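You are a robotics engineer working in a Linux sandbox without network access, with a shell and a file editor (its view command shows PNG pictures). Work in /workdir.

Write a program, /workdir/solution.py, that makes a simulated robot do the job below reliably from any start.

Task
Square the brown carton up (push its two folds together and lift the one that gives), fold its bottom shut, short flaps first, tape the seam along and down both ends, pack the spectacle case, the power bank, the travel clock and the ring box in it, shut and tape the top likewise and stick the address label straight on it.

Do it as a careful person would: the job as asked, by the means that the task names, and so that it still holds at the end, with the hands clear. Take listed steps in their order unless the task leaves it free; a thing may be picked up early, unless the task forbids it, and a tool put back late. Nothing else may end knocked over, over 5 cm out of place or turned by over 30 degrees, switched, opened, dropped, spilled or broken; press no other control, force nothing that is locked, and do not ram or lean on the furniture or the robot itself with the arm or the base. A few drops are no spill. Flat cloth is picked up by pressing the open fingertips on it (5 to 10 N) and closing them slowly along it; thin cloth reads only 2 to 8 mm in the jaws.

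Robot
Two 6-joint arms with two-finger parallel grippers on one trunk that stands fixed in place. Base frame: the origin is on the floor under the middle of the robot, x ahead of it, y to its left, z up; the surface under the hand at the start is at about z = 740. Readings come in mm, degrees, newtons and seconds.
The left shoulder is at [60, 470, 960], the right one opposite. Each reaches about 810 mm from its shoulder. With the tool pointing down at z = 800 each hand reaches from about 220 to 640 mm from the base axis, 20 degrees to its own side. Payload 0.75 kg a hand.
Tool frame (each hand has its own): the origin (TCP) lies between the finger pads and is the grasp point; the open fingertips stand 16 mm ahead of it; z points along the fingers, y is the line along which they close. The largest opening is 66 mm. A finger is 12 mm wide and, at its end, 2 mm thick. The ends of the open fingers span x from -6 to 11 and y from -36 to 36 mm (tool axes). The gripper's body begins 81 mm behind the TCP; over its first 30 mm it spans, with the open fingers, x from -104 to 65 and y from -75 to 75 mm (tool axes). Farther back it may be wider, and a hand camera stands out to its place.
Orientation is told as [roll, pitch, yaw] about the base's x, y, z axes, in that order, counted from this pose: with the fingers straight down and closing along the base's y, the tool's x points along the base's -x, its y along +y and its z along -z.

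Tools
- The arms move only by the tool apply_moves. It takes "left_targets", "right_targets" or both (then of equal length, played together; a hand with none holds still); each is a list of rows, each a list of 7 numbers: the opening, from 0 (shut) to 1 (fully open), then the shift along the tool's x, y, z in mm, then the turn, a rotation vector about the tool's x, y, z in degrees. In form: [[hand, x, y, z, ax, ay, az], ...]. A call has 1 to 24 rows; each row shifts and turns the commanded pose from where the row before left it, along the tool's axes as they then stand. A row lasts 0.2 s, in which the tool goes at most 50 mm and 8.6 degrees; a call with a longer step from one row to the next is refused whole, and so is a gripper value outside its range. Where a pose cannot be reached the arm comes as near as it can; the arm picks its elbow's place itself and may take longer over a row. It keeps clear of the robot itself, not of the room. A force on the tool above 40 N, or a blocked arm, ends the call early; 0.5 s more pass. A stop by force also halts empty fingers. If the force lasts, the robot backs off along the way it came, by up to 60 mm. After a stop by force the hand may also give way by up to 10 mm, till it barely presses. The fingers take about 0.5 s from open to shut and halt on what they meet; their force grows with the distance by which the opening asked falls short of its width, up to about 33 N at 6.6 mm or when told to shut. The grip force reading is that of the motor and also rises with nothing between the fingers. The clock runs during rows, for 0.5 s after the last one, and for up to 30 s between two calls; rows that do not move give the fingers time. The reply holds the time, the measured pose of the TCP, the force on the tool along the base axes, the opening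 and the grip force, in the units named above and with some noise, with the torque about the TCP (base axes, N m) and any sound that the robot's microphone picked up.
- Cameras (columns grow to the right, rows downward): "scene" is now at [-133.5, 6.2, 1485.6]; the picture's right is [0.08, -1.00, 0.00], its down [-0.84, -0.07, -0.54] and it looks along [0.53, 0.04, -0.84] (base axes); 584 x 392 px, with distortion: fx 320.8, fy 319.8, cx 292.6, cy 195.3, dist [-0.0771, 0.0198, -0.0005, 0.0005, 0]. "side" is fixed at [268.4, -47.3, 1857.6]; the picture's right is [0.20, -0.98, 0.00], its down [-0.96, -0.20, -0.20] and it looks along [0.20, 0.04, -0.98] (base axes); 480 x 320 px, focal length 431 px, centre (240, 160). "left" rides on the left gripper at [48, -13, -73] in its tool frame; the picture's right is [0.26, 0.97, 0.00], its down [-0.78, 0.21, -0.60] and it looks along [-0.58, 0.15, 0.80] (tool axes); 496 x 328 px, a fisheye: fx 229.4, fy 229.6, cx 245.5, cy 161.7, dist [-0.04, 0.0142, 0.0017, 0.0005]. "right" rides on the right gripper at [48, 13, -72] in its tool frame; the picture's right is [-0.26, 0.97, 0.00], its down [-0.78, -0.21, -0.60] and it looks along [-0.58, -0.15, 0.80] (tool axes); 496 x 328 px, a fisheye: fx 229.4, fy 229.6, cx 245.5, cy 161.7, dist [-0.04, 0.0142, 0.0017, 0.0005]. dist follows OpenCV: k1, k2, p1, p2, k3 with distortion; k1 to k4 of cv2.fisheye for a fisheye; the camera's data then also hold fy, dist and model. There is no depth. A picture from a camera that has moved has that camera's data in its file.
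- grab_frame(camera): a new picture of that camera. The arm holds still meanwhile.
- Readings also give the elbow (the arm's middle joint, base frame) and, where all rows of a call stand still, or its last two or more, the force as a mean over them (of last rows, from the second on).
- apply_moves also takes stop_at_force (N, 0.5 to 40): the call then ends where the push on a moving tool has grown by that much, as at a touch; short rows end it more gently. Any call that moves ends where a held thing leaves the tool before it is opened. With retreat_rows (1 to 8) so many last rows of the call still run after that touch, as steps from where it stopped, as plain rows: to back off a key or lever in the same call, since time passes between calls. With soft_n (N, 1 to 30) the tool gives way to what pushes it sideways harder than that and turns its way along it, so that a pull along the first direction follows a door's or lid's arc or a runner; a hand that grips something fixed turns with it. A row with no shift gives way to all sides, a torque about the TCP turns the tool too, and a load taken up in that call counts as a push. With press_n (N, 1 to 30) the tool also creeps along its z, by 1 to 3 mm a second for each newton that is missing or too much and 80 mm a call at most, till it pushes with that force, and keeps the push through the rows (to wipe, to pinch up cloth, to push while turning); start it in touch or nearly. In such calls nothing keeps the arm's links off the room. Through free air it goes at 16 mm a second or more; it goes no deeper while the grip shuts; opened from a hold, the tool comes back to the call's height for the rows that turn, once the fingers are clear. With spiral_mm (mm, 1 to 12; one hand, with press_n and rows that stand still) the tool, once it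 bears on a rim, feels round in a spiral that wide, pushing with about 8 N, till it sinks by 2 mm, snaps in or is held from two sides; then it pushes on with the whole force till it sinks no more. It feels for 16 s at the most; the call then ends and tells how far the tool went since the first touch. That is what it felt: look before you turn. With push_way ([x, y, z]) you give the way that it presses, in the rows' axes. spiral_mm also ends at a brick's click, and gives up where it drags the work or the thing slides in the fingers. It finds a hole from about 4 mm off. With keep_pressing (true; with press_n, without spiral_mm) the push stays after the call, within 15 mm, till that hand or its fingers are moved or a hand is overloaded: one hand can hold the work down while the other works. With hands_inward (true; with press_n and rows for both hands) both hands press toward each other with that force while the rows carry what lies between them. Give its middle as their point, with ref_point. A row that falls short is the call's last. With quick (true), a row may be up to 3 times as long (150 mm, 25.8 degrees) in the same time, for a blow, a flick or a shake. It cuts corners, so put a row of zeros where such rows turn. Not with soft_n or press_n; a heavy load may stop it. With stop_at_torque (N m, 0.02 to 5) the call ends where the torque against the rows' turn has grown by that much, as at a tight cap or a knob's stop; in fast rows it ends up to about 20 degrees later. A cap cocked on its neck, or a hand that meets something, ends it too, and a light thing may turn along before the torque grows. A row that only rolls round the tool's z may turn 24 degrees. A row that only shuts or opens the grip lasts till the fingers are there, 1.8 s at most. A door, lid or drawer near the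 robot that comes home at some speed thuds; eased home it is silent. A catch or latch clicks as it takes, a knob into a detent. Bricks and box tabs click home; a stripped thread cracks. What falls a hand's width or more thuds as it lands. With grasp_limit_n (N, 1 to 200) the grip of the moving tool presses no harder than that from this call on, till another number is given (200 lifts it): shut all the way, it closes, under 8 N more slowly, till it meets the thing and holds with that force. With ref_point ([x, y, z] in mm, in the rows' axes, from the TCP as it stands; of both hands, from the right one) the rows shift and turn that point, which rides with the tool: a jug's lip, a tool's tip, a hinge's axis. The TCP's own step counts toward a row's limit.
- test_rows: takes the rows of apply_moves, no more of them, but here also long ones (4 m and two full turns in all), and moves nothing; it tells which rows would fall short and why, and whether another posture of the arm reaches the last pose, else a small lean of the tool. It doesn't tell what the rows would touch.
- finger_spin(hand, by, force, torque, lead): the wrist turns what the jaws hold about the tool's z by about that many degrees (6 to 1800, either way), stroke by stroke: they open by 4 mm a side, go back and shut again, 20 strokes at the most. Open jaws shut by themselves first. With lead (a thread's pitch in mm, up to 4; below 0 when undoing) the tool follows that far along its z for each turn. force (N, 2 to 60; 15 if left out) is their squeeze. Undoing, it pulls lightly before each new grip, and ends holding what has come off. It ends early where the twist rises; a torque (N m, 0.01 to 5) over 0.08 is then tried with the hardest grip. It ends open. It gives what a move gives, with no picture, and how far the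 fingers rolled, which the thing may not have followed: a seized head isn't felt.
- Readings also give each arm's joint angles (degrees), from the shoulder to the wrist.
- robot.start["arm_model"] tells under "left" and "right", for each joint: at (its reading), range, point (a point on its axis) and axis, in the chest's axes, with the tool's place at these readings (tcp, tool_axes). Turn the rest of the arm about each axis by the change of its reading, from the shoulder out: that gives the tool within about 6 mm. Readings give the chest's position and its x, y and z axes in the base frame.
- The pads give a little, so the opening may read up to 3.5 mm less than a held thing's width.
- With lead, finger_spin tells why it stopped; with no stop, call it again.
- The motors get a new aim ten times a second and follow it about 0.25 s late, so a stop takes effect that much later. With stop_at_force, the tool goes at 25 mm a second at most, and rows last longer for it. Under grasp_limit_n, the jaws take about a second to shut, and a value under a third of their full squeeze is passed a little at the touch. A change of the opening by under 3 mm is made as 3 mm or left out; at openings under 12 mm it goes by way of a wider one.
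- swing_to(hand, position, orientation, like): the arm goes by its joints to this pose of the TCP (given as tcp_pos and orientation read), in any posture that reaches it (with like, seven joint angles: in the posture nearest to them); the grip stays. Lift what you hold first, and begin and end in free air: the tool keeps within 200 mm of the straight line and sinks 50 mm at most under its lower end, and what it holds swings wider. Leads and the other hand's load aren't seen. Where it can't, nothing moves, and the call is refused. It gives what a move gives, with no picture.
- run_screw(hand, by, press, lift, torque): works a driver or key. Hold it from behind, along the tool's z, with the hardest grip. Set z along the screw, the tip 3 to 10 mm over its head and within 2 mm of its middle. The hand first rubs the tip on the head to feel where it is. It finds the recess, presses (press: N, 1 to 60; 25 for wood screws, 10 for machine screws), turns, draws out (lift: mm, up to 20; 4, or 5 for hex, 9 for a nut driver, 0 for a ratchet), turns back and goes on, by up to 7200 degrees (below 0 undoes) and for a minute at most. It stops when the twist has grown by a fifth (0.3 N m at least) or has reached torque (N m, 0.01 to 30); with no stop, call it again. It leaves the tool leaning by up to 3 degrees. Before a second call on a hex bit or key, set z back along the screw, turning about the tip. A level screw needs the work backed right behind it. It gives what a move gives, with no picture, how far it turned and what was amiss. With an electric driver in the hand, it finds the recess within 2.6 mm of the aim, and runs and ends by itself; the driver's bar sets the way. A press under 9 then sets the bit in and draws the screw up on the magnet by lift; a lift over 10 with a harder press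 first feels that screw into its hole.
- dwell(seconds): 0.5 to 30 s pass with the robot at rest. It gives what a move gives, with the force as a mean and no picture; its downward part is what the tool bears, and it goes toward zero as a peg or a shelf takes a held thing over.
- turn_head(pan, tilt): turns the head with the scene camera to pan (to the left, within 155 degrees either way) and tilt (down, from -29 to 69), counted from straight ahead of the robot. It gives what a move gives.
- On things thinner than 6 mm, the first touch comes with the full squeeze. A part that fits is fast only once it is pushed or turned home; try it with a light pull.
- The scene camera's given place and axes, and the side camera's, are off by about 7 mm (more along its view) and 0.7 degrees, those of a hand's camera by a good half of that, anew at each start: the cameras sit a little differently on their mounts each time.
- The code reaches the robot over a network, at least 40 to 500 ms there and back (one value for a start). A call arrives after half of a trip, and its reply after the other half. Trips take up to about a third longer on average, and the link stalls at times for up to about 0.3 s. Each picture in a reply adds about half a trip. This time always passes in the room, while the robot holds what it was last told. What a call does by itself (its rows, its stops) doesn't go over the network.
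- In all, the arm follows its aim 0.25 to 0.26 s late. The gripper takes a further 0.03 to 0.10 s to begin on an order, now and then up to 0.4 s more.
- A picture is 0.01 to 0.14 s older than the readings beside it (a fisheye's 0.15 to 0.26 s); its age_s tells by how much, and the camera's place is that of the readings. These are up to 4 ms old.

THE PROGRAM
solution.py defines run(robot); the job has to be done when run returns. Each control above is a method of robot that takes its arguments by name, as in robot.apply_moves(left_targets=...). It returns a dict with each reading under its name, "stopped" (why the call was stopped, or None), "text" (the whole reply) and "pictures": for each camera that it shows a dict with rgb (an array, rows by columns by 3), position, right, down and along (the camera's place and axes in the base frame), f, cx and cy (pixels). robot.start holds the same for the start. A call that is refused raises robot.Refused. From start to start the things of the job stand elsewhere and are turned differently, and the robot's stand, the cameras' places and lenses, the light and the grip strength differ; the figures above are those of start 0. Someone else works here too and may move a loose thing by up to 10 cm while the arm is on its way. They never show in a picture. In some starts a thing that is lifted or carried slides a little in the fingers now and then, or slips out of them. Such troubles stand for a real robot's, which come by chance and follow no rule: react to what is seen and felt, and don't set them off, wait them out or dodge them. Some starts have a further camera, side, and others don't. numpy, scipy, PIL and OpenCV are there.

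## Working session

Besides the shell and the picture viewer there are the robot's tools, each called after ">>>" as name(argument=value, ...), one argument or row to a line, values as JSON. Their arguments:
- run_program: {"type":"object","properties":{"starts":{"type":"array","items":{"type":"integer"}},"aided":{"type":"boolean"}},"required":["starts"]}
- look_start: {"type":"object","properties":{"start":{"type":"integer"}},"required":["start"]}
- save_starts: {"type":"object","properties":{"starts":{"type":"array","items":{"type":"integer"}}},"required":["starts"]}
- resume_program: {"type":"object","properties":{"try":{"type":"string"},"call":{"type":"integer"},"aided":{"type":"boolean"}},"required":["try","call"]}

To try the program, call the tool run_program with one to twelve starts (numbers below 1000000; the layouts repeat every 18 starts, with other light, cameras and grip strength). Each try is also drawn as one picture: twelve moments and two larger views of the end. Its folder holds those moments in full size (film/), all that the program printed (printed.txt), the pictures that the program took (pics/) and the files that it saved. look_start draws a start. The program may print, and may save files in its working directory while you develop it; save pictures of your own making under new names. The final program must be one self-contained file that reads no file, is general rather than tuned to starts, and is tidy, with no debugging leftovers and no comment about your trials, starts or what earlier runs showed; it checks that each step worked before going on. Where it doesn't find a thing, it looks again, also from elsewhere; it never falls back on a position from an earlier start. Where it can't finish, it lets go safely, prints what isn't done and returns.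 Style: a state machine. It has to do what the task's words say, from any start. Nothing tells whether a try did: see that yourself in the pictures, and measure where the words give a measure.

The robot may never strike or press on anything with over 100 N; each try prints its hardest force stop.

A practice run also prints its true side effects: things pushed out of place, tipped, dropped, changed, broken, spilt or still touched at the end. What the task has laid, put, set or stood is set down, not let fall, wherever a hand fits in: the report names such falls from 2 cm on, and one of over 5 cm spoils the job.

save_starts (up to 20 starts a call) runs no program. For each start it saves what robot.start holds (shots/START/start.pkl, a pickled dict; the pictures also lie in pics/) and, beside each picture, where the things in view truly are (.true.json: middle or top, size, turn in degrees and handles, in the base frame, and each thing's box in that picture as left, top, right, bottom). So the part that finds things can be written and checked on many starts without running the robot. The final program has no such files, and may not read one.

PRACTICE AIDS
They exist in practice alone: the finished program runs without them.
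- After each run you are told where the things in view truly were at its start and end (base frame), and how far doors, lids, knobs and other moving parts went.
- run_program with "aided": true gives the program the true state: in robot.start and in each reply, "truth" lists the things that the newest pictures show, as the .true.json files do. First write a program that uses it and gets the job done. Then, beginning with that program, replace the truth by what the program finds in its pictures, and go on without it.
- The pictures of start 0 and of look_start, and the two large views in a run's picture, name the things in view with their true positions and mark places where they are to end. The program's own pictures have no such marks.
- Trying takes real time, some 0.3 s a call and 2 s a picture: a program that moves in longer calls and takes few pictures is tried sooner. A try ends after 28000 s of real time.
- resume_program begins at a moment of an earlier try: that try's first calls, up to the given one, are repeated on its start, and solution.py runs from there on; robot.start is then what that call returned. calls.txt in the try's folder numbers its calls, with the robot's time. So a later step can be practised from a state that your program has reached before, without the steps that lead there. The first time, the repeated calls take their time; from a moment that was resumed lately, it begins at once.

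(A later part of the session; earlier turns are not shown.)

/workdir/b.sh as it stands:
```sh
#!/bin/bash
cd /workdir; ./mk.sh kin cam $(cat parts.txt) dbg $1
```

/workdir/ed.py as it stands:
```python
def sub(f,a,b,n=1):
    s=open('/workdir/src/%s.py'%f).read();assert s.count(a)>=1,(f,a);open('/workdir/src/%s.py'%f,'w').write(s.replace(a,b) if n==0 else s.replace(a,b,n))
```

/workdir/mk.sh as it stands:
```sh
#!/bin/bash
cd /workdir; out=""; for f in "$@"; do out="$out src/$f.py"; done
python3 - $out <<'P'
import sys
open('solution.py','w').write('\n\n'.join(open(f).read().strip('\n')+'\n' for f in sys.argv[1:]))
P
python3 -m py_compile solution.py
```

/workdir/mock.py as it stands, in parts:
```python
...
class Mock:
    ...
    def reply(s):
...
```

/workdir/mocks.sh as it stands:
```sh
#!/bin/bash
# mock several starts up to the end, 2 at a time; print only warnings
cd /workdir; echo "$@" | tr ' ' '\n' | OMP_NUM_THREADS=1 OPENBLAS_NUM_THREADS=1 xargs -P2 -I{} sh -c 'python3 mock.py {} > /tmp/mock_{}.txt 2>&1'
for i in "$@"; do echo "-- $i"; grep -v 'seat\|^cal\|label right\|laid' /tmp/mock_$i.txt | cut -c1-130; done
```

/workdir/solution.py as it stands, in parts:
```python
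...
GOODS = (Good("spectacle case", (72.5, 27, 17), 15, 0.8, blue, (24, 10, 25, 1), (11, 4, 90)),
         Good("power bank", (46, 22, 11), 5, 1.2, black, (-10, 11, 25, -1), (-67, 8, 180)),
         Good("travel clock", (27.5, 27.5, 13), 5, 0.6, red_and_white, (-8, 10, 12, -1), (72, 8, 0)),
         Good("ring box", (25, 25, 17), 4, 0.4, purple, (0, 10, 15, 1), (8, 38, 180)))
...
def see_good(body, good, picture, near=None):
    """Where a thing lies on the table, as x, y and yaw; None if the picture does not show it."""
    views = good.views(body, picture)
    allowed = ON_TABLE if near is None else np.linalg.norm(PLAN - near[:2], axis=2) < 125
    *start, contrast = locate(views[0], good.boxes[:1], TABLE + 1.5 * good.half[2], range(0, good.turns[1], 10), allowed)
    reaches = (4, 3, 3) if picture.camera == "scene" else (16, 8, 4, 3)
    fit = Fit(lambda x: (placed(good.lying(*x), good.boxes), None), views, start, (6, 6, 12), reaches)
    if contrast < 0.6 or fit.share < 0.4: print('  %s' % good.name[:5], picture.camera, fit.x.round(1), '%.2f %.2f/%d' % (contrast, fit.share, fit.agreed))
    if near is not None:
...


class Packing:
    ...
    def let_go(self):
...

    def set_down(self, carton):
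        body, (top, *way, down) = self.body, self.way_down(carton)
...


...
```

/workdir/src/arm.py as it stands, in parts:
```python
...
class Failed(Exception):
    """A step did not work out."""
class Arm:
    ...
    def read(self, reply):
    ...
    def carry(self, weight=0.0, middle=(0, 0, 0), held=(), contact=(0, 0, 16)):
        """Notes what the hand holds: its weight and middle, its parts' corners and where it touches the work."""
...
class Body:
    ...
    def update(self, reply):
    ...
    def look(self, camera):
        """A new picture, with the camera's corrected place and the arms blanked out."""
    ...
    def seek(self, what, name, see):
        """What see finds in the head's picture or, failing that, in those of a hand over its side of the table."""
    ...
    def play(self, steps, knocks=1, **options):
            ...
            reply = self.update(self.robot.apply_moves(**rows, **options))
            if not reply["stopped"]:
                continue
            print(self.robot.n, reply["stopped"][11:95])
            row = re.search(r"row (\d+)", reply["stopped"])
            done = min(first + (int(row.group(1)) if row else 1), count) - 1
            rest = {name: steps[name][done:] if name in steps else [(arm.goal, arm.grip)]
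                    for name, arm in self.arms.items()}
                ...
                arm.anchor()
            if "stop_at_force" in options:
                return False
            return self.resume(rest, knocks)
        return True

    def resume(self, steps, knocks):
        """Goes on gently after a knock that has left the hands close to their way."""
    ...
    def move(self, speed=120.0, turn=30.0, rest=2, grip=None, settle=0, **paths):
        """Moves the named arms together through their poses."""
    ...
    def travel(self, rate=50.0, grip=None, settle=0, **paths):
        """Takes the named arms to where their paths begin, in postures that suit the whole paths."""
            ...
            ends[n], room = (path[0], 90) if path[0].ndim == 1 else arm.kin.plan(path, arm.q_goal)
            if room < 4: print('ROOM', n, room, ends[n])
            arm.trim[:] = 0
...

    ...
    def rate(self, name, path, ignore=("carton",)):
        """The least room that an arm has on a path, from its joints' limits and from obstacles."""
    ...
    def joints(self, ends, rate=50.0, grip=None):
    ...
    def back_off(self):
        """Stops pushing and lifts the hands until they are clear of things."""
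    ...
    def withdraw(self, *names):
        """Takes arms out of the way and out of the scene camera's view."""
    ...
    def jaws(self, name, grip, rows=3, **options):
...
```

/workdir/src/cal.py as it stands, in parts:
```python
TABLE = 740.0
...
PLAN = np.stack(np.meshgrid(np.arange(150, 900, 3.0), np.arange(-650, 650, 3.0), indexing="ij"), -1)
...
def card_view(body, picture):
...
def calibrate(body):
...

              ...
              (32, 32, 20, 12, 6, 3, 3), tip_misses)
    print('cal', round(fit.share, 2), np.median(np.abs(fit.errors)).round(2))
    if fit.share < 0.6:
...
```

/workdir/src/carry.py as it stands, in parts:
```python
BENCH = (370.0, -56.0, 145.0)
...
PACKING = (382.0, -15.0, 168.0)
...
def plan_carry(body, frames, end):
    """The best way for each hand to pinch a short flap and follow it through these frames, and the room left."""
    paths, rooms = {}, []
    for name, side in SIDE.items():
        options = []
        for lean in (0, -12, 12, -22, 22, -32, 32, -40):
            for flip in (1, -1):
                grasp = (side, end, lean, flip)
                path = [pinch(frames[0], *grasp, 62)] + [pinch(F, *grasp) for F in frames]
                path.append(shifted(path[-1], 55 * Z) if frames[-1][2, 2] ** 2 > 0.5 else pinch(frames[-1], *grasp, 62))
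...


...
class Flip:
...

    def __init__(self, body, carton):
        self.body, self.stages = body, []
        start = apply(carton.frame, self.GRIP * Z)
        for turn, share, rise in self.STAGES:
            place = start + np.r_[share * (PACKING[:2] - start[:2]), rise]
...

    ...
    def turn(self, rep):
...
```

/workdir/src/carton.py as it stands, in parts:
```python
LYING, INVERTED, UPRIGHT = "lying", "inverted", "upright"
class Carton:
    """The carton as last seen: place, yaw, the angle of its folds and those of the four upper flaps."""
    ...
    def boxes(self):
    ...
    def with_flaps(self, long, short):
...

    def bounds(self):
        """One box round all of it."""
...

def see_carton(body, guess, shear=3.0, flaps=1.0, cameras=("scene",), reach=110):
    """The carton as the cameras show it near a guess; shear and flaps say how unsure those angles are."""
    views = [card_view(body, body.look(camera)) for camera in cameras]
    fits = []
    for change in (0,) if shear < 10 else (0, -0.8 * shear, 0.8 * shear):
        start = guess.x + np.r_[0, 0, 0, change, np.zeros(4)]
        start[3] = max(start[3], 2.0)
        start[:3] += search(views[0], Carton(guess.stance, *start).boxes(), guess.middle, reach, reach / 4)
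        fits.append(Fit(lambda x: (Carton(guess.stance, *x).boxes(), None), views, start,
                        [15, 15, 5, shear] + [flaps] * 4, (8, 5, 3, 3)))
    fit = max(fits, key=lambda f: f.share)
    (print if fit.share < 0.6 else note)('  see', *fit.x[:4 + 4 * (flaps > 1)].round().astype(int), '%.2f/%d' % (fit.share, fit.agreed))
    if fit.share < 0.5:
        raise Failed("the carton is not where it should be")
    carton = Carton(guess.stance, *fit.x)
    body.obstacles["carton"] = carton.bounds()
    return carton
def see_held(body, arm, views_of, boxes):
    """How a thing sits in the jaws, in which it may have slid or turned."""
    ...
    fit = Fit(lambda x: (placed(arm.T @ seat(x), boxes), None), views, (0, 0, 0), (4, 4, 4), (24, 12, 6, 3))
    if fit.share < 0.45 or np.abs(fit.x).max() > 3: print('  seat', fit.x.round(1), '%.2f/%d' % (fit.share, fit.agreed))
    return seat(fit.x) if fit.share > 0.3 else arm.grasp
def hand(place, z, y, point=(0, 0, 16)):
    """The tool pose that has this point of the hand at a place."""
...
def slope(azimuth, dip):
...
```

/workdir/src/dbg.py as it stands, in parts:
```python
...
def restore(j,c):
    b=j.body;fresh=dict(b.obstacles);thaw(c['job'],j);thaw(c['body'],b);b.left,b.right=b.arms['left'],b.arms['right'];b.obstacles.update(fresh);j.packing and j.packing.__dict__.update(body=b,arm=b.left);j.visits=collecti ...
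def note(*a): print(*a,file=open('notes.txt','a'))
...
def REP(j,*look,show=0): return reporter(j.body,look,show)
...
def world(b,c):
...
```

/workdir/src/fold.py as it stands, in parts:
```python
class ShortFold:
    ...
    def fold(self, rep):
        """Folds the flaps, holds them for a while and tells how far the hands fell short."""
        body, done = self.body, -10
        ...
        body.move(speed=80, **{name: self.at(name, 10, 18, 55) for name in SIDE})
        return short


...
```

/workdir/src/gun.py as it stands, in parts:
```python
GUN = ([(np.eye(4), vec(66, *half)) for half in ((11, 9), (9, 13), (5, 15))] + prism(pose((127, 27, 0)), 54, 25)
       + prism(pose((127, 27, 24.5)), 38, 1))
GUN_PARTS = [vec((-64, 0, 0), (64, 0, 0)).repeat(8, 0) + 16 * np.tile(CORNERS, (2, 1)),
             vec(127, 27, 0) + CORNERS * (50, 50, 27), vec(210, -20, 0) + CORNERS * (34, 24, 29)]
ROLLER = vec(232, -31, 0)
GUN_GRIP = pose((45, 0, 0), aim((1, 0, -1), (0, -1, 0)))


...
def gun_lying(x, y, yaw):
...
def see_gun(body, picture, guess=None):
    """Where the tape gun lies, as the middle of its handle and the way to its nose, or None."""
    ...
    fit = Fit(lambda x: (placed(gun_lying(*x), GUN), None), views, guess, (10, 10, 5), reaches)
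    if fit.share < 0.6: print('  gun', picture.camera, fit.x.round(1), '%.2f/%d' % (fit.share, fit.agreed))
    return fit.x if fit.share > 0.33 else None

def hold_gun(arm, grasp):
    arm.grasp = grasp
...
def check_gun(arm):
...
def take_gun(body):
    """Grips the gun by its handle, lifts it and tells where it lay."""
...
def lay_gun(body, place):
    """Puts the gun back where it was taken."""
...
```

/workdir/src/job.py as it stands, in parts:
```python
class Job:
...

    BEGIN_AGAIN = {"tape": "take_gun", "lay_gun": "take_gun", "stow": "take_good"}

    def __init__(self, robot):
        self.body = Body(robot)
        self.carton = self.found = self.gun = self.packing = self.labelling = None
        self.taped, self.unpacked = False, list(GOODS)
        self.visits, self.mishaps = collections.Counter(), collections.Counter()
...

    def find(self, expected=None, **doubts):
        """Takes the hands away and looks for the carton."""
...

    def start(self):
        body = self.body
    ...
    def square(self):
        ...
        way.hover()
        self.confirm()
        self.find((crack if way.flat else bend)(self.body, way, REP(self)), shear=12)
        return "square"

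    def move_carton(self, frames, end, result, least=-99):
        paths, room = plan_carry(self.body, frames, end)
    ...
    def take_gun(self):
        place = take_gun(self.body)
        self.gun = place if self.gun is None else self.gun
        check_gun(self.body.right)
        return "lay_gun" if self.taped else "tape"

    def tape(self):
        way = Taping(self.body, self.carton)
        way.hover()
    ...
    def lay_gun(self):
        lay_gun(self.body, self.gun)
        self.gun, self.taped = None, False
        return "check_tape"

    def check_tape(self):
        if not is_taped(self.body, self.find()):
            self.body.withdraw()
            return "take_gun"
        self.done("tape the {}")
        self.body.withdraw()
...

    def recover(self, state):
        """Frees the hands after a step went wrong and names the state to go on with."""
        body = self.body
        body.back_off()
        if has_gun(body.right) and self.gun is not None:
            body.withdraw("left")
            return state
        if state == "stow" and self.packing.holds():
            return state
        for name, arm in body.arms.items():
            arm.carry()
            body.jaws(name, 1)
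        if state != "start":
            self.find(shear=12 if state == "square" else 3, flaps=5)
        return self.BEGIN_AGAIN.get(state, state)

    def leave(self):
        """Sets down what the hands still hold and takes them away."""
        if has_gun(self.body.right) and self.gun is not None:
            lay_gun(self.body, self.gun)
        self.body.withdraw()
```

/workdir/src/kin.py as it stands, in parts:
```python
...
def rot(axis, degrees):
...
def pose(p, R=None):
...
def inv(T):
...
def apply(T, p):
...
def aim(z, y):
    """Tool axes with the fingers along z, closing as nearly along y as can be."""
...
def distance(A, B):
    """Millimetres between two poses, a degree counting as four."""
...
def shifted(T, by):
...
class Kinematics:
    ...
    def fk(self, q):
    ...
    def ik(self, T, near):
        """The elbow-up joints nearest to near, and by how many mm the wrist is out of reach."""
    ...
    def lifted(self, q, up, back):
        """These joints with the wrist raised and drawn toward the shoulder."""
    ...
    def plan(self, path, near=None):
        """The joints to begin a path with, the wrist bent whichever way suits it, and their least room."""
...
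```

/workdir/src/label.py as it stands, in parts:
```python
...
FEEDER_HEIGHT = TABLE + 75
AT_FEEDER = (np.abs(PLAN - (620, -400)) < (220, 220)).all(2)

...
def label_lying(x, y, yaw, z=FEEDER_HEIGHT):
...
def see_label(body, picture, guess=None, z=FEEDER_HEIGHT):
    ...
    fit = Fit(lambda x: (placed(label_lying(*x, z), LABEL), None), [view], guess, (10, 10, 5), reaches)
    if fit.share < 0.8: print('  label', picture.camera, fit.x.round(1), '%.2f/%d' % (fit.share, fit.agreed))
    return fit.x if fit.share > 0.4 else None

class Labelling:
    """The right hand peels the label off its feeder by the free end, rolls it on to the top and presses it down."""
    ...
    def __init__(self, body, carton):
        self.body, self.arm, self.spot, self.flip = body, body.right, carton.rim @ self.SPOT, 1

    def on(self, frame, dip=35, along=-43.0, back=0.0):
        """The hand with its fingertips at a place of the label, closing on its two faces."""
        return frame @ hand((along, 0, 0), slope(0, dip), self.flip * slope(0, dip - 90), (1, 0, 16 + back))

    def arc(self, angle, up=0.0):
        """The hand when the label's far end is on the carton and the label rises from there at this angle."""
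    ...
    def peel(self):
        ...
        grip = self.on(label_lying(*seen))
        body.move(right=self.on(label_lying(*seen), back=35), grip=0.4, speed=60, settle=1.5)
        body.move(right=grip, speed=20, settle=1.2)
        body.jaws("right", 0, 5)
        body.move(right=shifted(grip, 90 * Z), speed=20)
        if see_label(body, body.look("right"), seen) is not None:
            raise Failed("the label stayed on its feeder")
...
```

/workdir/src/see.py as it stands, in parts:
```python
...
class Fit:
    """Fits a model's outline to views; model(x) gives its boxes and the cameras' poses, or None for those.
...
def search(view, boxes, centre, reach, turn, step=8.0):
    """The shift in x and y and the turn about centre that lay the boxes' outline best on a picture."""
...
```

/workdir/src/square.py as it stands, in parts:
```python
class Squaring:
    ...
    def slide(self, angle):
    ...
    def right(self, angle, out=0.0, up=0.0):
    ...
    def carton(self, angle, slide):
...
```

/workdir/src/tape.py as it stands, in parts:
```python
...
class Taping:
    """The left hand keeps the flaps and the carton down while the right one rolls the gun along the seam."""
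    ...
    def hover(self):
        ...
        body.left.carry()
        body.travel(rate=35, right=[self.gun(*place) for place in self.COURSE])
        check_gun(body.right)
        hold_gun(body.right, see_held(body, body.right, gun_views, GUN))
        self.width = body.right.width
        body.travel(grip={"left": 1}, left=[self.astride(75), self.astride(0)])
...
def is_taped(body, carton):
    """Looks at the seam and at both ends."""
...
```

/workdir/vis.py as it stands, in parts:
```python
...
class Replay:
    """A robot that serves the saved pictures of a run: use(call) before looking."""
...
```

```bash
cd /workdir; cp -r src src_bak2; python3 - <<'E'
from ed import sub
s=open('src/gun.py').read()
s=s[:s.index('def hold_gun')].replace("GUN_GRIP = pose((45, 0, 0), aim((1, 0, -1), (0, -1, 0)))\n","")+'''class Gun:
    """The right hand takes the tape gun by its handle and puts it back where it lay."""

    def __init__(self, body):
        self.body, self.arm = body, body.right
        self.place = self.tilt = None

    @staticmethod
    def grip(tilt):
        return hand((45, 0, 0), slope(0, 90 - tilt), -Y, (0, 0, 0))

    def hold(self, grasp):
        self.arm.grasp = grasp
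        self.arm.carry(4, apply(grasp, (105, 8, 0)), [apply(grasp, part) for part in GUN_PARTS], apply(grasp, ROLLER))

    def holds(self):
        return self.place is not None and self.arm.grip == 0 and 18 < self.arm.width < 27

    def check(self):
        if not self.holds():
            raise Failed("the tape gun is not in the hand")

    def droop(self):
        """Looks how the gun sits in the jaws and tells by how many degrees its nose has sunk there."""
        self.check()
        self.hold(see_held(self.body, self.arm, gun_views, GUN))
        return math.degrees(math.acos(-self.arm.grasp[2, 2])) - self.tilt

    def take(self):
        body, place = self.body, self.body.seek("tape gun", "right", lambda picture: see_gun(self.body, picture))
        self.arm.carry()
        self.tilt = max((40, 34, 28), key=lambda tilt: min(
            10, body.rate("right", [gun_lying(*place) @ self.grip(tilt)], ("carton", "tools"))))
        grip = gun_lying(*place) @ self.grip(self.tilt); note('  tilt', self.tilt, place.round())
        body.travel(grip={"right": 1}, right=[shifted(grip, 90 * Z), grip])
        for height, limit in ((90, 25), (45, 10)):
            body.move(right=shifted(grip, height * Z), speed=60)
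            seen = see_gun(body, body.look("right"), place)
            if seen is None or np.linalg.norm(seen - place) > limit:
                raise Failed("the tape gun was moved")
            place, grip = seen, gun_lying(*seen) @ self.grip(self.tilt)
        body.move(right=grip, speed=30, settle=1.5)
        self.place = place if self.place is None else self.place
        body.jaws("right", 0, 6)
        self.check()
        self.hold(inv(self.grip(self.tilt)))
        for height, speed in ((30, 30), (120, 70)):
            body.move(right=shifted(grip, height * Z), speed=speed)
            self.check()

    def lay(self):
        """Lowers the gun till it lies flat; a sunken nose lands first and turns back in the jaws."""
        body, lying = self.body, gun_lying(*self.place)
        body.travel(rate=35, right=[shifted(lying, by * Z) @ self.grip(self.tilt) for by in (130, 0)])
        droop = max(0.0, self.droop() - 3)
        down = lying @ inv(self.arm.grasp) @ pose((0, 0, 0), rot(Y, -droop))
        body.move(right=shifted(down, (16 + 3.3 * droop) * Z), speed=50, settle=2.5)
        self.check()
        body.move(right=shifted(down, -2 * Z), speed=8, stop_at_force=38)
        if self.arm.T[2, 3] > down[2, 3] + 15:
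            raise Failed("something is in the tape gun's place")
        self.place = None
        self.arm.carry()
        body.jaws("right", 0, 3)
        body.jaws("right", 0.8, 4)
        body.move(right=shifted(down, 90 * Z), speed=60)
'''
open('src/gun.py','w').write(s)
sub('tape','''    def __init__(self, body, carton):
        self.body, self.carton, self.rim, self.width = body, carton, carton.rim, body.right.width

    def gun(self''','''    def __init__(self, body, carton, gun):
        self.body, self.rim, self.gun, self.width = body, carton.rim, gun, body.right.width

    def at(self''')
sub('tape','self.gun(*place)','self.at(*place)',0)
sub('tape','''        check_gun(body.right)
        hold_gun(body.right, see_held(body, body.right, gun_views, GUN))
''','''        if not 25 < self.gun.tilt + self.gun.droop() < 52:
            raise Failed("the tape gun has turned in the hand")
''')
sub('tape','        check_gun(body.right)\n','        self.gun.check()\n')
sub('job','''    BEGIN_AGAIN = {"tape": "take_gun", "lay_gun": "take_gun", "stow": "take_good"}''','''    BEGIN_AGAIN = {"tape": "take_gun", "lay_gun": "take_gun", "stow": "take_good"}''')
sub('job','''        self.carton = self.found = self.gun = self.packing = self.labelling = None
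''','''        self.gun = Gun(self.body)
        self.carton = self.found = self.packing = self.labelling = None
''')
sub('job','''        place = take_gun(self.body)
        self.gun = place if self.gun is None else self.gun
        check_gun(self.body.right)
''','''        self.gun.take()
''')
sub('job','Taping(self.body, self.carton)','Taping(self.body, self.carton, self.gun)')
sub('job','''        lay_gun(self.body, self.gun)
        self.gun, self.taped = None, False
        return "check_tape"
''','''        self.gun.lay()
        taped, self.taped = self.taped, False
        return "check_tape" if taped else "take_gun"
''')
sub('arm','''            if not reply["stopped"]:
                continue
            print(self.robot.n, reply["stopped"][11:95])
            row = re.search(r"row (\\d+)", reply["stopped"])
            done = min(first + (int(row.group(1)) if row else 1), count) - 1
''','''            why = reply["stopped"] or ""
            if not why and "out of reach" not in reply["text"]:
                continue
            print(self.robot.n, why[11:95] or 'out of reach')
            row = re.search(r"row (\\d+)", why)
            done = min(first + (int(row.group(1)) if row else 24), count) - 1
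''')
sub('arm','''            if "stop_at_force" in options:
                return False
            return self.resume(rest, knocks)
''','''            if "stop_at_force" in options:
                return False
            return self.resume(rest, knocks if re.search("force|blocked", why or "blocked") else 0)
''')
sub('label','(np.abs(PLAN - (620, -400)) < (220, 220)).all(2)','(np.abs(PLAN - (630, -430)) < (210, 175)).all(2)')
sub('label','if fit.share > 0.4 else None','if fit.share > 0.45 and fit.agreed > 15 else None')
sub('label','''        body.move(right=self.on(label_lying(*seen), back=35), grip=0.4, speed=60, settle=1.5)
''','''        body.travel(grip={"right": 0.4}, rate=35, settle=1.5, right=[self.on(label_lying(*seen), back=35), grip])
''')
sub('label','''        body.move(right=shifted(grip, 90 * Z), speed=20)
''','''        body.joints({"right": arm.kin.lifted(arm.q_goal, 68, 10)}, rate=8)
''')
E
cat > a1.py <<'E'
from vis import *
r=Replay('094_start52');b=r.b;a=b.right
g=Gun(b)
for t in (40,):
  for d in (0,8):
    grasp=pose((0,0,0),rot(Y,-d))@inv(g.grip(t));tl=math.degrees(math.acos(-grasp[2,2]));down=inv(grasp)@pose((0,0,0),rot(Y,-(tl-t)));print(d,tl,math.degrees(math.acos(-down[2,2])))
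c=Carton(UPRIGHT,*BENCH);l=Labelling(b,c)
for p in ((642,-410,30),(605,-410,0),(664,-377,-25),(644,-387,4),(674,-356,-5),(719,-375,-9),(566,-449,-2),(703,-361,-27),(725,-362,-10),(650,-352,-26),(640,-454,18),(659,-383,5)):
  o=[]
  for l.flip in (1,-1):
    F=label_lying(*p);q,room=a.kin.plan([l.on(F,back=35),l.on(F)]);q=a.kin.ik(l.on(F),q)[0];T=a.kin.fk(a.kin.lifted(q,68,10))
    o.append('%3d %3d %3d %s %s'%(room,a.kin.plan([l.on(F,55,-25,100)])[1],a.kin.plan([l.arc(46,50),l.arc(10)])[1],q[3:].round(),(apply(inv(F)@T,(1,0,16))-(-43,0,0)).round()))
  print(p,*o,sep=' | ')
E
python3 a1.py
```

```text
0 40.00000000000001 40.00000000000001
8 48.0 39.99999999999999
(642, -410, 30) |  31  35  20 [109.  32. -46.] [ 6. -5. 91.] |  31  23  25 [-70. -32. -47.] [ 6. -5. 92.]
(605, -410, 0) |  27  20  20 [ 19. -27.  79.] [ 10.   2. 104.] |  27  20  25 [  19.  -27. -101.] [ 10.   2. 104.]
(664, -377, -25) |  30  14  20 [ 91. -39.  32.] [ 4.  4. 85.] |  30  43  25 [-88.  39.  32.] [ 4.  4. 84.]
(644, -387, 4) |  21  22  20 [ 14. -22.  80.] [  8.   1. 100.] |  21  22  25 [  15.  -22. -100.] [ 8.  1. 99.]
(674, -356, -5) |  22  31  20 [ 57. -23.  48.] [ 6.  3. 93.] |  22  31  25 [-122.   23.   48.] [ 6.  3. 93.]
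(719, -375, -9) |  21  36  20 [ 74. -21.  32.] [ 4.  2. 90.] |  21  36  25 [-105.   21.   31.] [ 4.  2. 89.]
(566, -449, -2) |  31  17  20 [ 12. -32.  84.] [ 13.   2. 111.] |  31  17  25 [ 12. -32. -96.] [ 13.   2. 111.]
(703, -361, -27) |  23  17  20 [102. -41.  21.] [ 2.  3. 82.] |  23  35  25 [-78.  41.  20.] [ 2.  3. 81.]
(725, -362, -10) |  22  38  20 [ 81. -23.  26.] [ 4.  2. 88.] |  23  38  25 [-98.  23.  26.] [ 4.  2. 88.]
(650, -352, -26) |  30   9  20 [ 95. -42.  32.] [ 3.  5. 83.] |  29  43  25 [-85.  42.  32.] [ 3.  5. 83.]
(640, -454, 18) |  27  28  20 [128.  27. -58.] [ 8. -4. 96.] |  27  28  25 [-51. -27. -58.] [ 8. -4. 96.]
(659, -383, 5) |  19  23  20 [ 12. -20.  81.] [ 8.  1. 98.] |  19  23  25 [  13.  -20. -100.] [ 8.  1. 98.]
```

```bash
cd /workdir; python3 - <<'E'
from ed import sub
sub('label','''        rooms = {}
        for self.flip in (1, -1):
            rooms[self.flip] = min(arm.kin.plan([T])[1] for T in (self.on(label_lying(*place)), self.arc(10)))
        self.flip = max(rooms, key=rooms.get); note('  flips', rooms)
        arm.carry()
        body.travel(grip={"right": 1}, right=[self.on(label_lying(*place), 55, -25, 100), self.on(label_lying(*place))])
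''','''        arm.carry()
        body.travel(grip={"right": 1}, right=self.on(label_lying(*place), 55, -25, 100))
''')
sub('label','self.spot, self.flip = body, body.right, carton.rim @ self.SPOT, 1','self.spot = body, body.right, carton.rim @ self.SPOT')
sub('label','self.flip * slope(0, dip - 90)','slope(0, dip + 90)')
sub('label','arm.q_goal, 68, 10','arm.q_goal, 73, 10')
sub('carton','''def see_carton(body, guess, shear=3.0, flaps=1.0, cameras=("scene",), reach=110):
    """The carton as the cameras show it near a guess; shear and flaps say how unsure those angles are."""
    views = [card_view(body, body.look(camera)) for camera in cameras]
    fits = []
    for change in (0,) if shear < 10 else (0, -0.8 * shear, 0.8 * shear):
        start = guess.x + np.r_[0, 0, 0, change, np.zeros(4)]
        start[3] = max(start[3], 2.0)
        start[:3] += search(views[0], Carton(guess.stance, *start).boxes(), guess.middle, reach, reach / 4)
        fits.append(Fit(lambda x: (Carton(guess.stance, *x).boxes(), None), views, start,
                        [15, 15, 5, shear] + [flaps] * 4, (8, 5, 3, 3)))
    fit = max(fits, key=lambda f: f.share)
    (print if fit.share < 0.6 else note)('  see', *fit.x[:4 + 4 * (flaps > 1)].round().astype(int), '%.2f/%d' % (fit.share, fit.agreed))
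    if fit.share < 0.5:
        raise Failed("the carton is not where it should be")
    carton = Carton(guess.stance, *fit.x)
''','''def see_carton(body, guesses, shear=3.0, flaps=1.0):
    """The carton as the head's camera shows it near one of the guesses, whose angles are unsure by so much."""
    view, fits = card_view(body, body.look("scene")), []
    for guess in guesses:
        start = guess.x + np.r_[search(view, guess.boxes(), guess.middle, 110, 27), np.zeros(5)]
        fits.append((Fit(lambda x: (Carton(guess.stance, *x).boxes(), None), [view], start,
                         [15, 15, 5, shear] + [flaps] * 4, (8, 5, 3, 3)), guess.stance))
    fit, stance = max(fits, key=lambda found: found[0].share)
    (print if fit.share < 0.55 else note)('  see', *fit.x[:4 + 4 * (flaps > 1)].round().astype(int), '%.2f/%d' % (fit.share, fit.agreed))
    if fit.share < 0.45:
        raise Failed("the carton is not where it should be")
    carton = Carton(stance, *fit.x)
''')
sub('carton','''    def bounds(self):''','''    def sheared(self, by):
        return Carton(self.stance, *self.x[:3], max(2.0, self.shear + by), *self.flaps)

    def bounds(self):''')
s=open('src/job.py').read()
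a=s.index('    def find(');b=s.index('    def start(')
s=s[:a]+'''    def find(self, *guesses, **doubts):
        """Takes the hands away and looks for the carton."""
        guesses = guesses or [self.carton]
        self.body.obstacles["carton"] = guesses[0].bounds()
        world(self.body, guesses[0])
        self.body.withdraw()
        self.carton = see_carton(self.body, guesses, **doubts)
        self.outcomes = []
        return self.carton

    def confirm(self, *outcomes):
        """Makes sure that the carton has stayed put while the hands came; outcomes are how a mishap may leave it."""
        seen = see_carton(self.body, [self.carton])
        if distance(seen.frame, self.carton.frame) > 14:
            self.carton = seen
            raise Failed("the carton was moved")
        self.outcomes = outcomes

'''+s[b:]
a=s.index('    def recover(')
s=s[:a]+'''    def recover(self, state):
        """Frees the hands after a step went wrong and names the state to go on with."""
        body = self.body
        body.back_off()
        if self.gun.holds():
            body.withdraw("left")
            return "lay_gun"
        if state == "lay_label" or state == "stow" and self.packing.holds():
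            return state
        for name, arm in body.arms.items():
            arm.carry()
            body.jaws(name, 1)
        if state != "start":
            self.find(self.carton, *self.outcomes, shear=12 if state == "square" else 3, flaps=6)
        return self.BEGIN_AGAIN.get(state, state)

    def leave(self):
        """Sets down what the hands still hold, opens them and takes them away."""
        body = self.body
        body.back_off()
        try:
            if self.gun.holds():
                self.gun.lay()
            if self.packing and self.packing.holds():
                self.packing.put_back()
        finally:
            for name, arm in body.arms.items():
                if arm.held:
                    body.move(stop_at_force=15, speed=20, **{name: shifted(arm.goal, (TABLE - arm.goal[2, 3]) * Z)})
                arm.carry()
                body.jaws(name, 1)
            body.back_off()
            body.withdraw()
'''
open('src/job.py','w').write(s)
sub('job','''        self.taped, self.unpacked = False, list(GOODS)''','''        self.taped, self.unpacked, self.outcomes = False, list(GOODS), []''')
sub('job','''        self.confirm()
        self.find((crack if way.flat else bend)(self.body, way, REP(self)), shear=12)
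''','''        self.confirm(*(way.carton(angle, way.slide(angle)) for angle in range(2, 100, 15)))
        result = (crack if way.flat else bend)(self.body, way, REP(self))
        self.find(*map(result.sheared, (0, -10, 10)), shear=12)
''')
sub('job','''        self.confirm()
        carry(self.body, paths)
''','''        self.confirm(result, Carton(result.stance, *(result.x + self.carton.x)[:4] / 2))
        carry(self.body, paths)
''')
sub('job','''        self.confirm()
        note('  short', way.fold(REP(self)).round(1))
        self.find(self.carton.with_flaps(0, 87), shear=3, flaps=3)
        return "fold_long"
''','''        self.confirm(*(self.carton.with_flaps(0, angle) for angle in (30, 60, 87)))
        way.fold(REP(self))
        self.find(self.carton.with_flaps(0, 87), flaps=3)
        return "fold_long"
''')
sub('job','''        self.confirm()
        note('  long', way.fold(REP(self)).round(1))
        self.find(self.carton.with_flaps(53, 88), shear=3, flaps=8)
''','''        self.confirm(*(self.carton.with_flaps(angle, 88) for angle in (25, 53)))
        way.fold(REP(self))
        if self.find(self.carton.with_flaps(53, 88), flaps=8).flaps[::2].min() < 40:
            raise Failed("a long flap has sprung back")
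''')
sub('job','''        self.gun.take()
''','''        if self.outcomes:
            self.find(self.carton, *self.outcomes, flaps=8)
        self.gun.take()
''')
sub('job','''        self.confirm()
        way.tape()''','''        self.confirm(*(self.carton.with_flaps(angle, 90) for angle in (70, 90)))
        way.tape()''')
sub('job','''        if not is_taped(self.body, self.find()):
            self.body.withdraw()
            return "take_gun"
''','''        if not is_taped(self.body, self.find(self.carton, self.carton.with_flaps(55, 88), flaps=3)):
            raise Failed("the tape does not lie all along the seam and down both ends")
''')
sub('job','"lay_gun": "take_gun", ','"lay_gun": "take_gun", "check_tape": "take_gun", ')
sub('job','''        self.confirm()
        way.turn(REP(self))
        self.find(Carton(UPRIGHT, *PACKING), shear=1, flaps=3)''','''        self.confirm(Carton(UPRIGHT, *PACKING))
        way.turn(REP(self))
        self.find(*self.outcomes, shear=1, flaps=3)''')
sub('fold','''and tells how far the hands fell short."""''','''and checks that they went all the way."""''')
sub('fold','''        return short
''','''        note('  fold', short.round(1))
        if short > 14:
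            raise Failed("a flap did not give")
''')
sub('goods','''    def set_down(self, carton):''','''    def put_back(self):
        down = self.good.lying(*self.place) @ self.grip
        self.body.travel(rate=40, left=[shifted(down, 70 * Z), down])
        self.body.move(left=shifted(down, 14 * Z), speed=40)
        self.body.move(left=down, speed=8)
        self.let_go()

    def set_down(self, carton):''')
sub('dbg',"j.labelling and j.labelling.__dict__.update(body=b,arm=b.right)","j.labelling and j.labelling.__dict__.update(body=b,arm=b.right);j.gun=j.gun if type(j.gun) is Gun else Gun(b);j.gun.__dict__.update(body=b,arm=b.right)")
E
./b.sh main; ./mocks.sh 9 16
```

```text
-- 9
done
mock done t=1229 calls=570
-- 16
TIGHT 98 right -15 carton 7 [  71   -9  157 -108   47  152]
ROOM right 3.8077782388920696 [ 55.4 -13.  130.7  -0.8  22.3   1.1]
done
mock done t=1196 calls=559
```

```bash
cd /workdir; python3 - <<'E'
from ed import sub
sub('carton',"if fit.share < 0.45 or np.abs(fit.x).max() > 3: print('  seat'","(print if fit.share < 0.35 or np.abs(fit.x).max() > 9 else note)('  seat'")
sub('arm',"if room < 4: print('ROOM', n, room, ends[n])","if room < 6: (print if room < 2 else note)('ROOM', n, round(room), ends[n].round())")
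sub('goods',"if contrast < 0.6 or fit.share < 0.4: print(","(print if contrast < 0.45 or fit.share < 0.25 else note)(")
sub('gun',"if fit.share < 0.6: print(","(print if fit.share < 0.45 else note)(")
sub('label',"if fit.share < 0.8: print(","note(")
sub('cal',"print('cal'","note('cal'")
E
./b.sh main
```

```text
(no output)
```

>>> run_program(
  starts=[54,55,56,57,58,59,63,65,66,67,69,70],
)

```text
start 54: the program ran to its end; ended at 880 s after 334 calls; force stops 0; side effects: none; picture: runs/095_start54/film.png
truly, at the start (base frame, mm): spectacle case middle [312.0, 275.0, 757.0], turned -97.0 degrees; brown carton inside top [432.0, 23.0, 828.0], turned -95.0 degrees; power bank middle [462.0, 357.0, 751.0], turned 173.0 degrees; travel clock middle [353.0, 469.0, 753.0], turned 147.0 degrees; ring box middle [418.0, 224.0, 757.0], turned -161.0 degrees; address label middle [642.0, -410.0, 815.0], turned -60.0 degrees; brown carton back bottom flap middle [369.0, -142.0, 752.0], turned to 0.0 degrees (shut 90.0, open 0.0); brown carton front bottom flap middle [383.0, 27.0, 742.0], turned to 0.0 degrees (shut 90.0, open 0.0); brown carton left bottom flap middle [389.0, 62.0, 749.0], turned to 0.0 degrees (shut 90.0, open 0.0); brown carton back wall middle [462.0, -150.0, 752.0], turned to 178.0 degrees (shut 90.0, open 0.0); brown carton left wall middle [479.0, 54.0, 749.0], turned to 2.0 degrees (shut 90.0, open 0.0); brown carton back top flap middle [556.0, -157.0, 752.0], turned to 0.0 degrees (shut 90.0, open 0.0); brown carton front top flap middle [570.0, 12.0, 742.0], turned to 0.0 degrees (shut 90.0, open 0.0); brown carton left top flap middle [569.0, 47.0, 749.0], turned to 0.0 degrees (shut 90.0, open 0.0); red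 tape gun middle [421.0, -398.0, 769.0], turned 49.0 degrees
truly, at the end (base frame, mm): brown carton middle [311.0, -125.0, 876.0], turned -32.0 degrees; spectacle case middle [312.0, 275.0, 757.0], turned -97.0 degrees; power bank middle [462.0, 357.0, 751.0], turned 173.0 degrees; travel clock middle [353.0, 469.0, 753.0], turned 147.0 degrees; ring box middle [418.0, 224.0, 757.0], turned -161.0 degrees; address label middle [642.0, -410.0, 815.0], turned -60.0 degrees
truly, parts that move: brown carton back bottom flap turns from 90 (shut) to 0 (open) degrees: 0 at the start, 0 to 90.3 on the way, 53.4 at the end; brown carton front bottom flap turns from 90 (shut) to 0 (open) degrees: 0 at the start, 0 to 90.3 on the way, 53.4 at the end; brown carton left bottom flap turns from 90 (shut) to 0 (open) degrees: 0 at the start, -1 to 149.1 on the way, 90.7 at the end; brown carton back wall turns from 90 (shut) to 0 (open) degrees: 178 at the start, 45.3 to 178 on the way, 91.8 at the end; brown carton left wall turns from 90 (shut) to 0 (open) degrees: 2 at the start, 2 to 134.7 on the way, 88.2 at the end; brown carton back top flap turns from 90 (shut) to 0 (open) degrees: 0 at the start, -0.5 to 2.1 on the way, 0.9 at the end; brown carton front top flap turns from 90 (shut) to 0 (open) degrees: 0 at the start, 0 to 2 on the way, 0.7 at the end; brown carton left top flap turns from 90 (shut) to 0 (open) degrees: 0 at the start, 0 to 0 on the way, 0 at the end
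  seat [  4.   -0.3 -13.6] 0.38/45
FAILED tape: the tape gun has turned in the hand 224
  seat [  3.2  -0.5 -14.1] 0.40/47
FAILED tape: the tape gun has turned in the hand 255
  seat [  3.8  -0.1 -13.6] 0.37/45
FAILED tape: the tape gun has turned in the hand 287
  seat [  3.5  -0.2 -13.8] 0.37/44
FAILED tape: the tape gun has turned in the hand 317
not done: tape the bottom, pack the spectacle case, pack the power bank, pack the travel clock, pack the ring box, fold the top shut, tape the top, stick the label on straight

start 55: the program ran to its end; ended at 745 s after 314 calls; force stops 0; side effects: none; picture: runs/095_start55/film.png
truly, at the start (base frame, mm): spectacle case middle [370.0, 235.0, 757.0], turned -2.0 degrees; brown carton inside top [400.0, 45.0, 828.0], turned -90.0 degrees; power bank middle [486.0, 354.0, 751.0], turned -85.0 degrees; travel clock middle [381.0, 326.0, 753.0], turned 92.0 degrees; ring box middle [322.0, 421.0, 757.0], turned 148.0 degrees; address label middle [605.0, -410.0, 815.0], turned -90.0 degrees; brown carton back bottom flap middle [351.0, -125.0, 752.0], turned to 0.0 degrees (shut 90.0, open 0.0); brown carton front bottom flap middle [351.0, 45.0, 742.0], turned to 0.0 degrees (shut 90.0, open 0.0); brown carton left bottom flap middle [355.0, 80.0, 749.0], turned to 0.0 degrees (shut 90.0, open 0.0); brown carton back wall middle [445.0, -125.0, 752.0], turned to 178.0 degrees (shut 90.0, open 0.0); brown carton left wall middle [445.0, 80.0, 749.0], turned to 2.0 degrees (shut 90.0, open 0.0); brown carton back top flap middle [539.0, -125.0, 752.0], turned to 0.0 degrees (shut 90.0, open 0.0); brown carton front top flap middle [539.0, 45.0, 742.0], turned to 0.0 degrees (shut 90.0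, open 0.0); brown carton left top flap middle [535.0, 80.0, 749.0], turned to 0.0 degrees (shut 90.0, open 0.0); red tape gun middle [411.0, -396.0, 769.0], turned 45.0 degrees
truly, at the end (base frame, mm): brown carton middle [317.0, -127.0, 876.0], turned -35.0 degrees; spectacle case middle [369.0, 238.0, 757.0], turned 0.0 degrees; brown carton inside top [366.0, -56.0, 921.0], turned -35.0 degrees; power bank middle [486.0, 354.0, 751.0], turned -85.0 degrees; travel clock middle [381.0, 326.0, 753.0], turned 92.0 degrees; ring box middle [322.0, 421.0, 757.0], turned 148.0 degrees; address label middle [605.0, -410.0, 815.0], turned -90.0 degrees
truly, parts that move: brown carton back bottom flap turns from 90 (shut) to 0 (open) degrees: 0 at the start, 0 to 90.3 on the way, 53.4 at the end; brown carton front bottom flap turns from 90 (shut) to 0 (open) degrees: 0 at the start, 0 to 90.3 on the way, 53.4 at the end; brown carton left bottom flap turns from 90 (shut) to 0 (open) degrees: 0 at the start, 0 to 147.9 on the way, 90 at the end; brown carton back wall turns from 90 (shut) to 0 (open) degrees: 178 at the start, 45.5 to 178 on the way, 90.9 at the end; brown carton left wall turns from 90 (shut) to 0 (open) degrees: 2 at the start, 2 to 134.5 on the way, 89.1 at the end; brown carton back top flap turns from 90 (shut) to 0 (open) degrees: 0 at the start, -0.1 to 2 on the way, 0.8 at the end; brown carton front top flap turns from 90 (shut) to 0 (open) degrees: 0 at the start, 0 to 1.8 on the way, 0.9 at the end; brown carton left top flap turns from 90 (shut) to 0 (open) degrees: 0 at the start, 0 to 0 on the way, -0 at the end
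  seat [  3.2   0.2 -14.9] 0.41/48
FAILED tape: the tape gun has turned in the hand 203
  seat [  4.8   1.  -15. ] 0.40/49
FAILED tape: the tape gun has turned in the hand 234
  seat [  3.9   2.2 -14.2] 0.36/43
FAILED tape: the tape gun has turned in the hand 265
  seat [  2.6  -0.  -13.9] 0.32/37
FAILED tape: the tape gun has turned in the hand 298
not done: tape the bottom, pack the spectacle case, pack the power bank, pack the travel clock, pack the ring box, fold the top shut, tape the top, stick the label on straight

start 56: the program ran to its end; ended at 1387 s after 625 calls; force stops 0; side effects: none; picture: runs/095_start56/film.png
truly, at the start (base frame, mm): spectacle case middle [355.0, 240.0, 757.0], turned 14.0 degrees; brown carton inside top [424.0, 34.0, 828.0], turned -119.0 degrees; power bank middle [434.0, 351.0, 751.0], turned 99.0 degrees; travel clock middle [560.0, 360.0, 753.0], turned -4.0 degrees; ring box middle [549.0, 258.0, 757.0], turned -47.0 degrees; address label middle [664.0, -377.0, 815.0], turned -115.0 degrees; brown carton back bottom flap middle [298.0, -90.0, 752.0], turned to 0.0 degrees (shut 90.0, open 0.0); brown carton back wall middle [380.0, -136.0, 752.0], turned to 178.0 degrees (shut 90.0, open 0.0); brown carton front bottom flap middle [381.0, 58.0, 742.0], turned to 0.0 degrees (shut 90.0, open 0.0); brown carton back top flap middle [462.0, -181.0, 752.0], turned to 0.0 degrees (shut 90.0, open 0.0); brown carton left bottom flap middle [402.0, 87.0, 749.0], turned to 0.0 degrees (shut 90.0, open 0.0); brown carton left wall middle [480.0, 43.0, 749.0], turned to 2.0 degrees (shut 90.0, open 0.0); brown carton front top flap middle [545.0, -33.0, 742.0], turned to 0.0 degrees (shut 90.0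, open 0.0); brown carton left top flap middle [559.0, -1.0, 749.0], turned to 0.0 degrees (shut 90.0, open 0.0); red tape gun middle [433.0, -401.0, 769.0], turned 39.0 degrees
truly, at the end (base frame, mm): brown carton middle [315.0, -131.0, 792.0], turned 144.0 degrees; spectacle case middle [360.0, -57.0, 762.0], turned -128.0 degrees; brown carton inside top [367.0, -61.0, 748.0], turned 144.0 degrees; power bank middle [422.0, -101.0, 758.0], turned -37.0 degrees; travel clock middle [309.0, -17.0, 760.0], turned 52.0 degrees; ring box middle [364.0, -59.0, 796.0], turned -127.0 degrees; address label middle [338.0, -95.0, 845.0], turned -126.0 degrees
truly, parts that move: brown carton back bottom flap turns from 90 (shut) to 0 (open) degrees: 0 at the start, 0 to 90.3 on the way, 90 at the end; brown carton back wall turns from 90 (shut) to 0 (open) degrees: 178 at the start, 45 to 178 on the way, 90.4 at the end; brown carton front bottom flap turns from 90 (shut) to 0 (open) degrees: 0 at the start, 0 to 90.3 on the way, 90 at the end; brown carton back top flap turns from 90 (shut) to 0 (open) degrees: 0 at the start, -0.5 to 90.3 on the way, 90.1 at the end; brown carton left bottom flap turns from 90 (shut) to 0 (open) degrees: 0 at the start, -0.2 to 148.3 on the way, 89.7 at the end; brown carton left wall turns from 90 (shut) to 0 (open) degrees: 2 at the start, 2 to 135 on the way, 89.6 at the end; brown carton front top flap turns from 90 (shut) to 0 (open) degrees: 0 at the start, -1.2 to 90.3 on the way, 90.2 at the end; brown carton left top flap turns from 90 (shut) to 0 (open) degrees: 0 at the start, -0.4 to 143.7 on the way, 89.9 at the end
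  laid [-2.3  2.4 -0.1]
done

start 57: the program ran to its end; ended at 1119 s after 486 calls; force stops 7, the hardest at 40 N; side effects: none; picture: runs/095_start57/film.png
truly, at the start (base frame, mm): spectacle case middle [449.0, 235.0, 757.0], turned 16.0 degrees; brown carton inside top [455.0, 16.0, 828.0], turned -94.0 degrees; power bank middle [585.0, 333.0, 751.0], turned -65.0 degrees; travel clock middle [317.0, 258.0, 753.0], turned 83.0 degrees; ring box middle [486.0, 355.0, 757.0], turned -104.0 degrees; address label middle [644.0, -387.0, 815.0], turned -86.0 degrees; brown carton back bottom flap middle [395.0, -150.0, 752.0], turned to 0.0 degrees (shut 90.0, open 0.0); brown carton front bottom flap middle [406.0, 19.0, 742.0], turned to 0.0 degrees (shut 90.0, open 0.0); brown carton back wall middle [489.0, -156.0, 752.0], turned to 178.0 degrees (shut 90.0, open 0.0); brown carton left bottom flap middle [412.0, 54.0, 749.0], turned to 0.0 degrees (shut 90.0, open 0.0); brown carton left wall middle [502.0, 48.0, 749.0], turned to 2.0 degrees (shut 90.0, open 0.0); brown carton back top flap middle [582.0, -163.0, 752.0], turned to 0.0 degrees (shut 90.0, open 0.0); brown carton front top flap middle [593.0, 7.0, 742.0], turned to 0.0 degrees (shut 90.0, open 0.0); brown carton left top flap middle [592.0, 42.0, 749.0], turned to 0.0 degrees (shut 90.0, open 0.0); red tape gun middle [399.0, -410.0, 769.0], turned 44.0 degrees
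truly, at the end (base frame, mm): brown carton middle [335.0, -149.0, 876.0], turned -25.0 degrees; spectacle case middle [505.0, 232.0, 757.0], turned 15.0 degrees; brown carton inside top [372.0, -70.0, 921.0], turned -25.0 degrees; power bank middle [585.0, 333.0, 751.0], turned -65.0 degrees; travel clock middle [317.0, 258.0, 753.0], turned 83.0 degrees; ring box middle [486.0, 355.0, 757.0], turned -104.0 degrees; address label middle [644.0, -387.0, 815.0], turned -86.0 degrees
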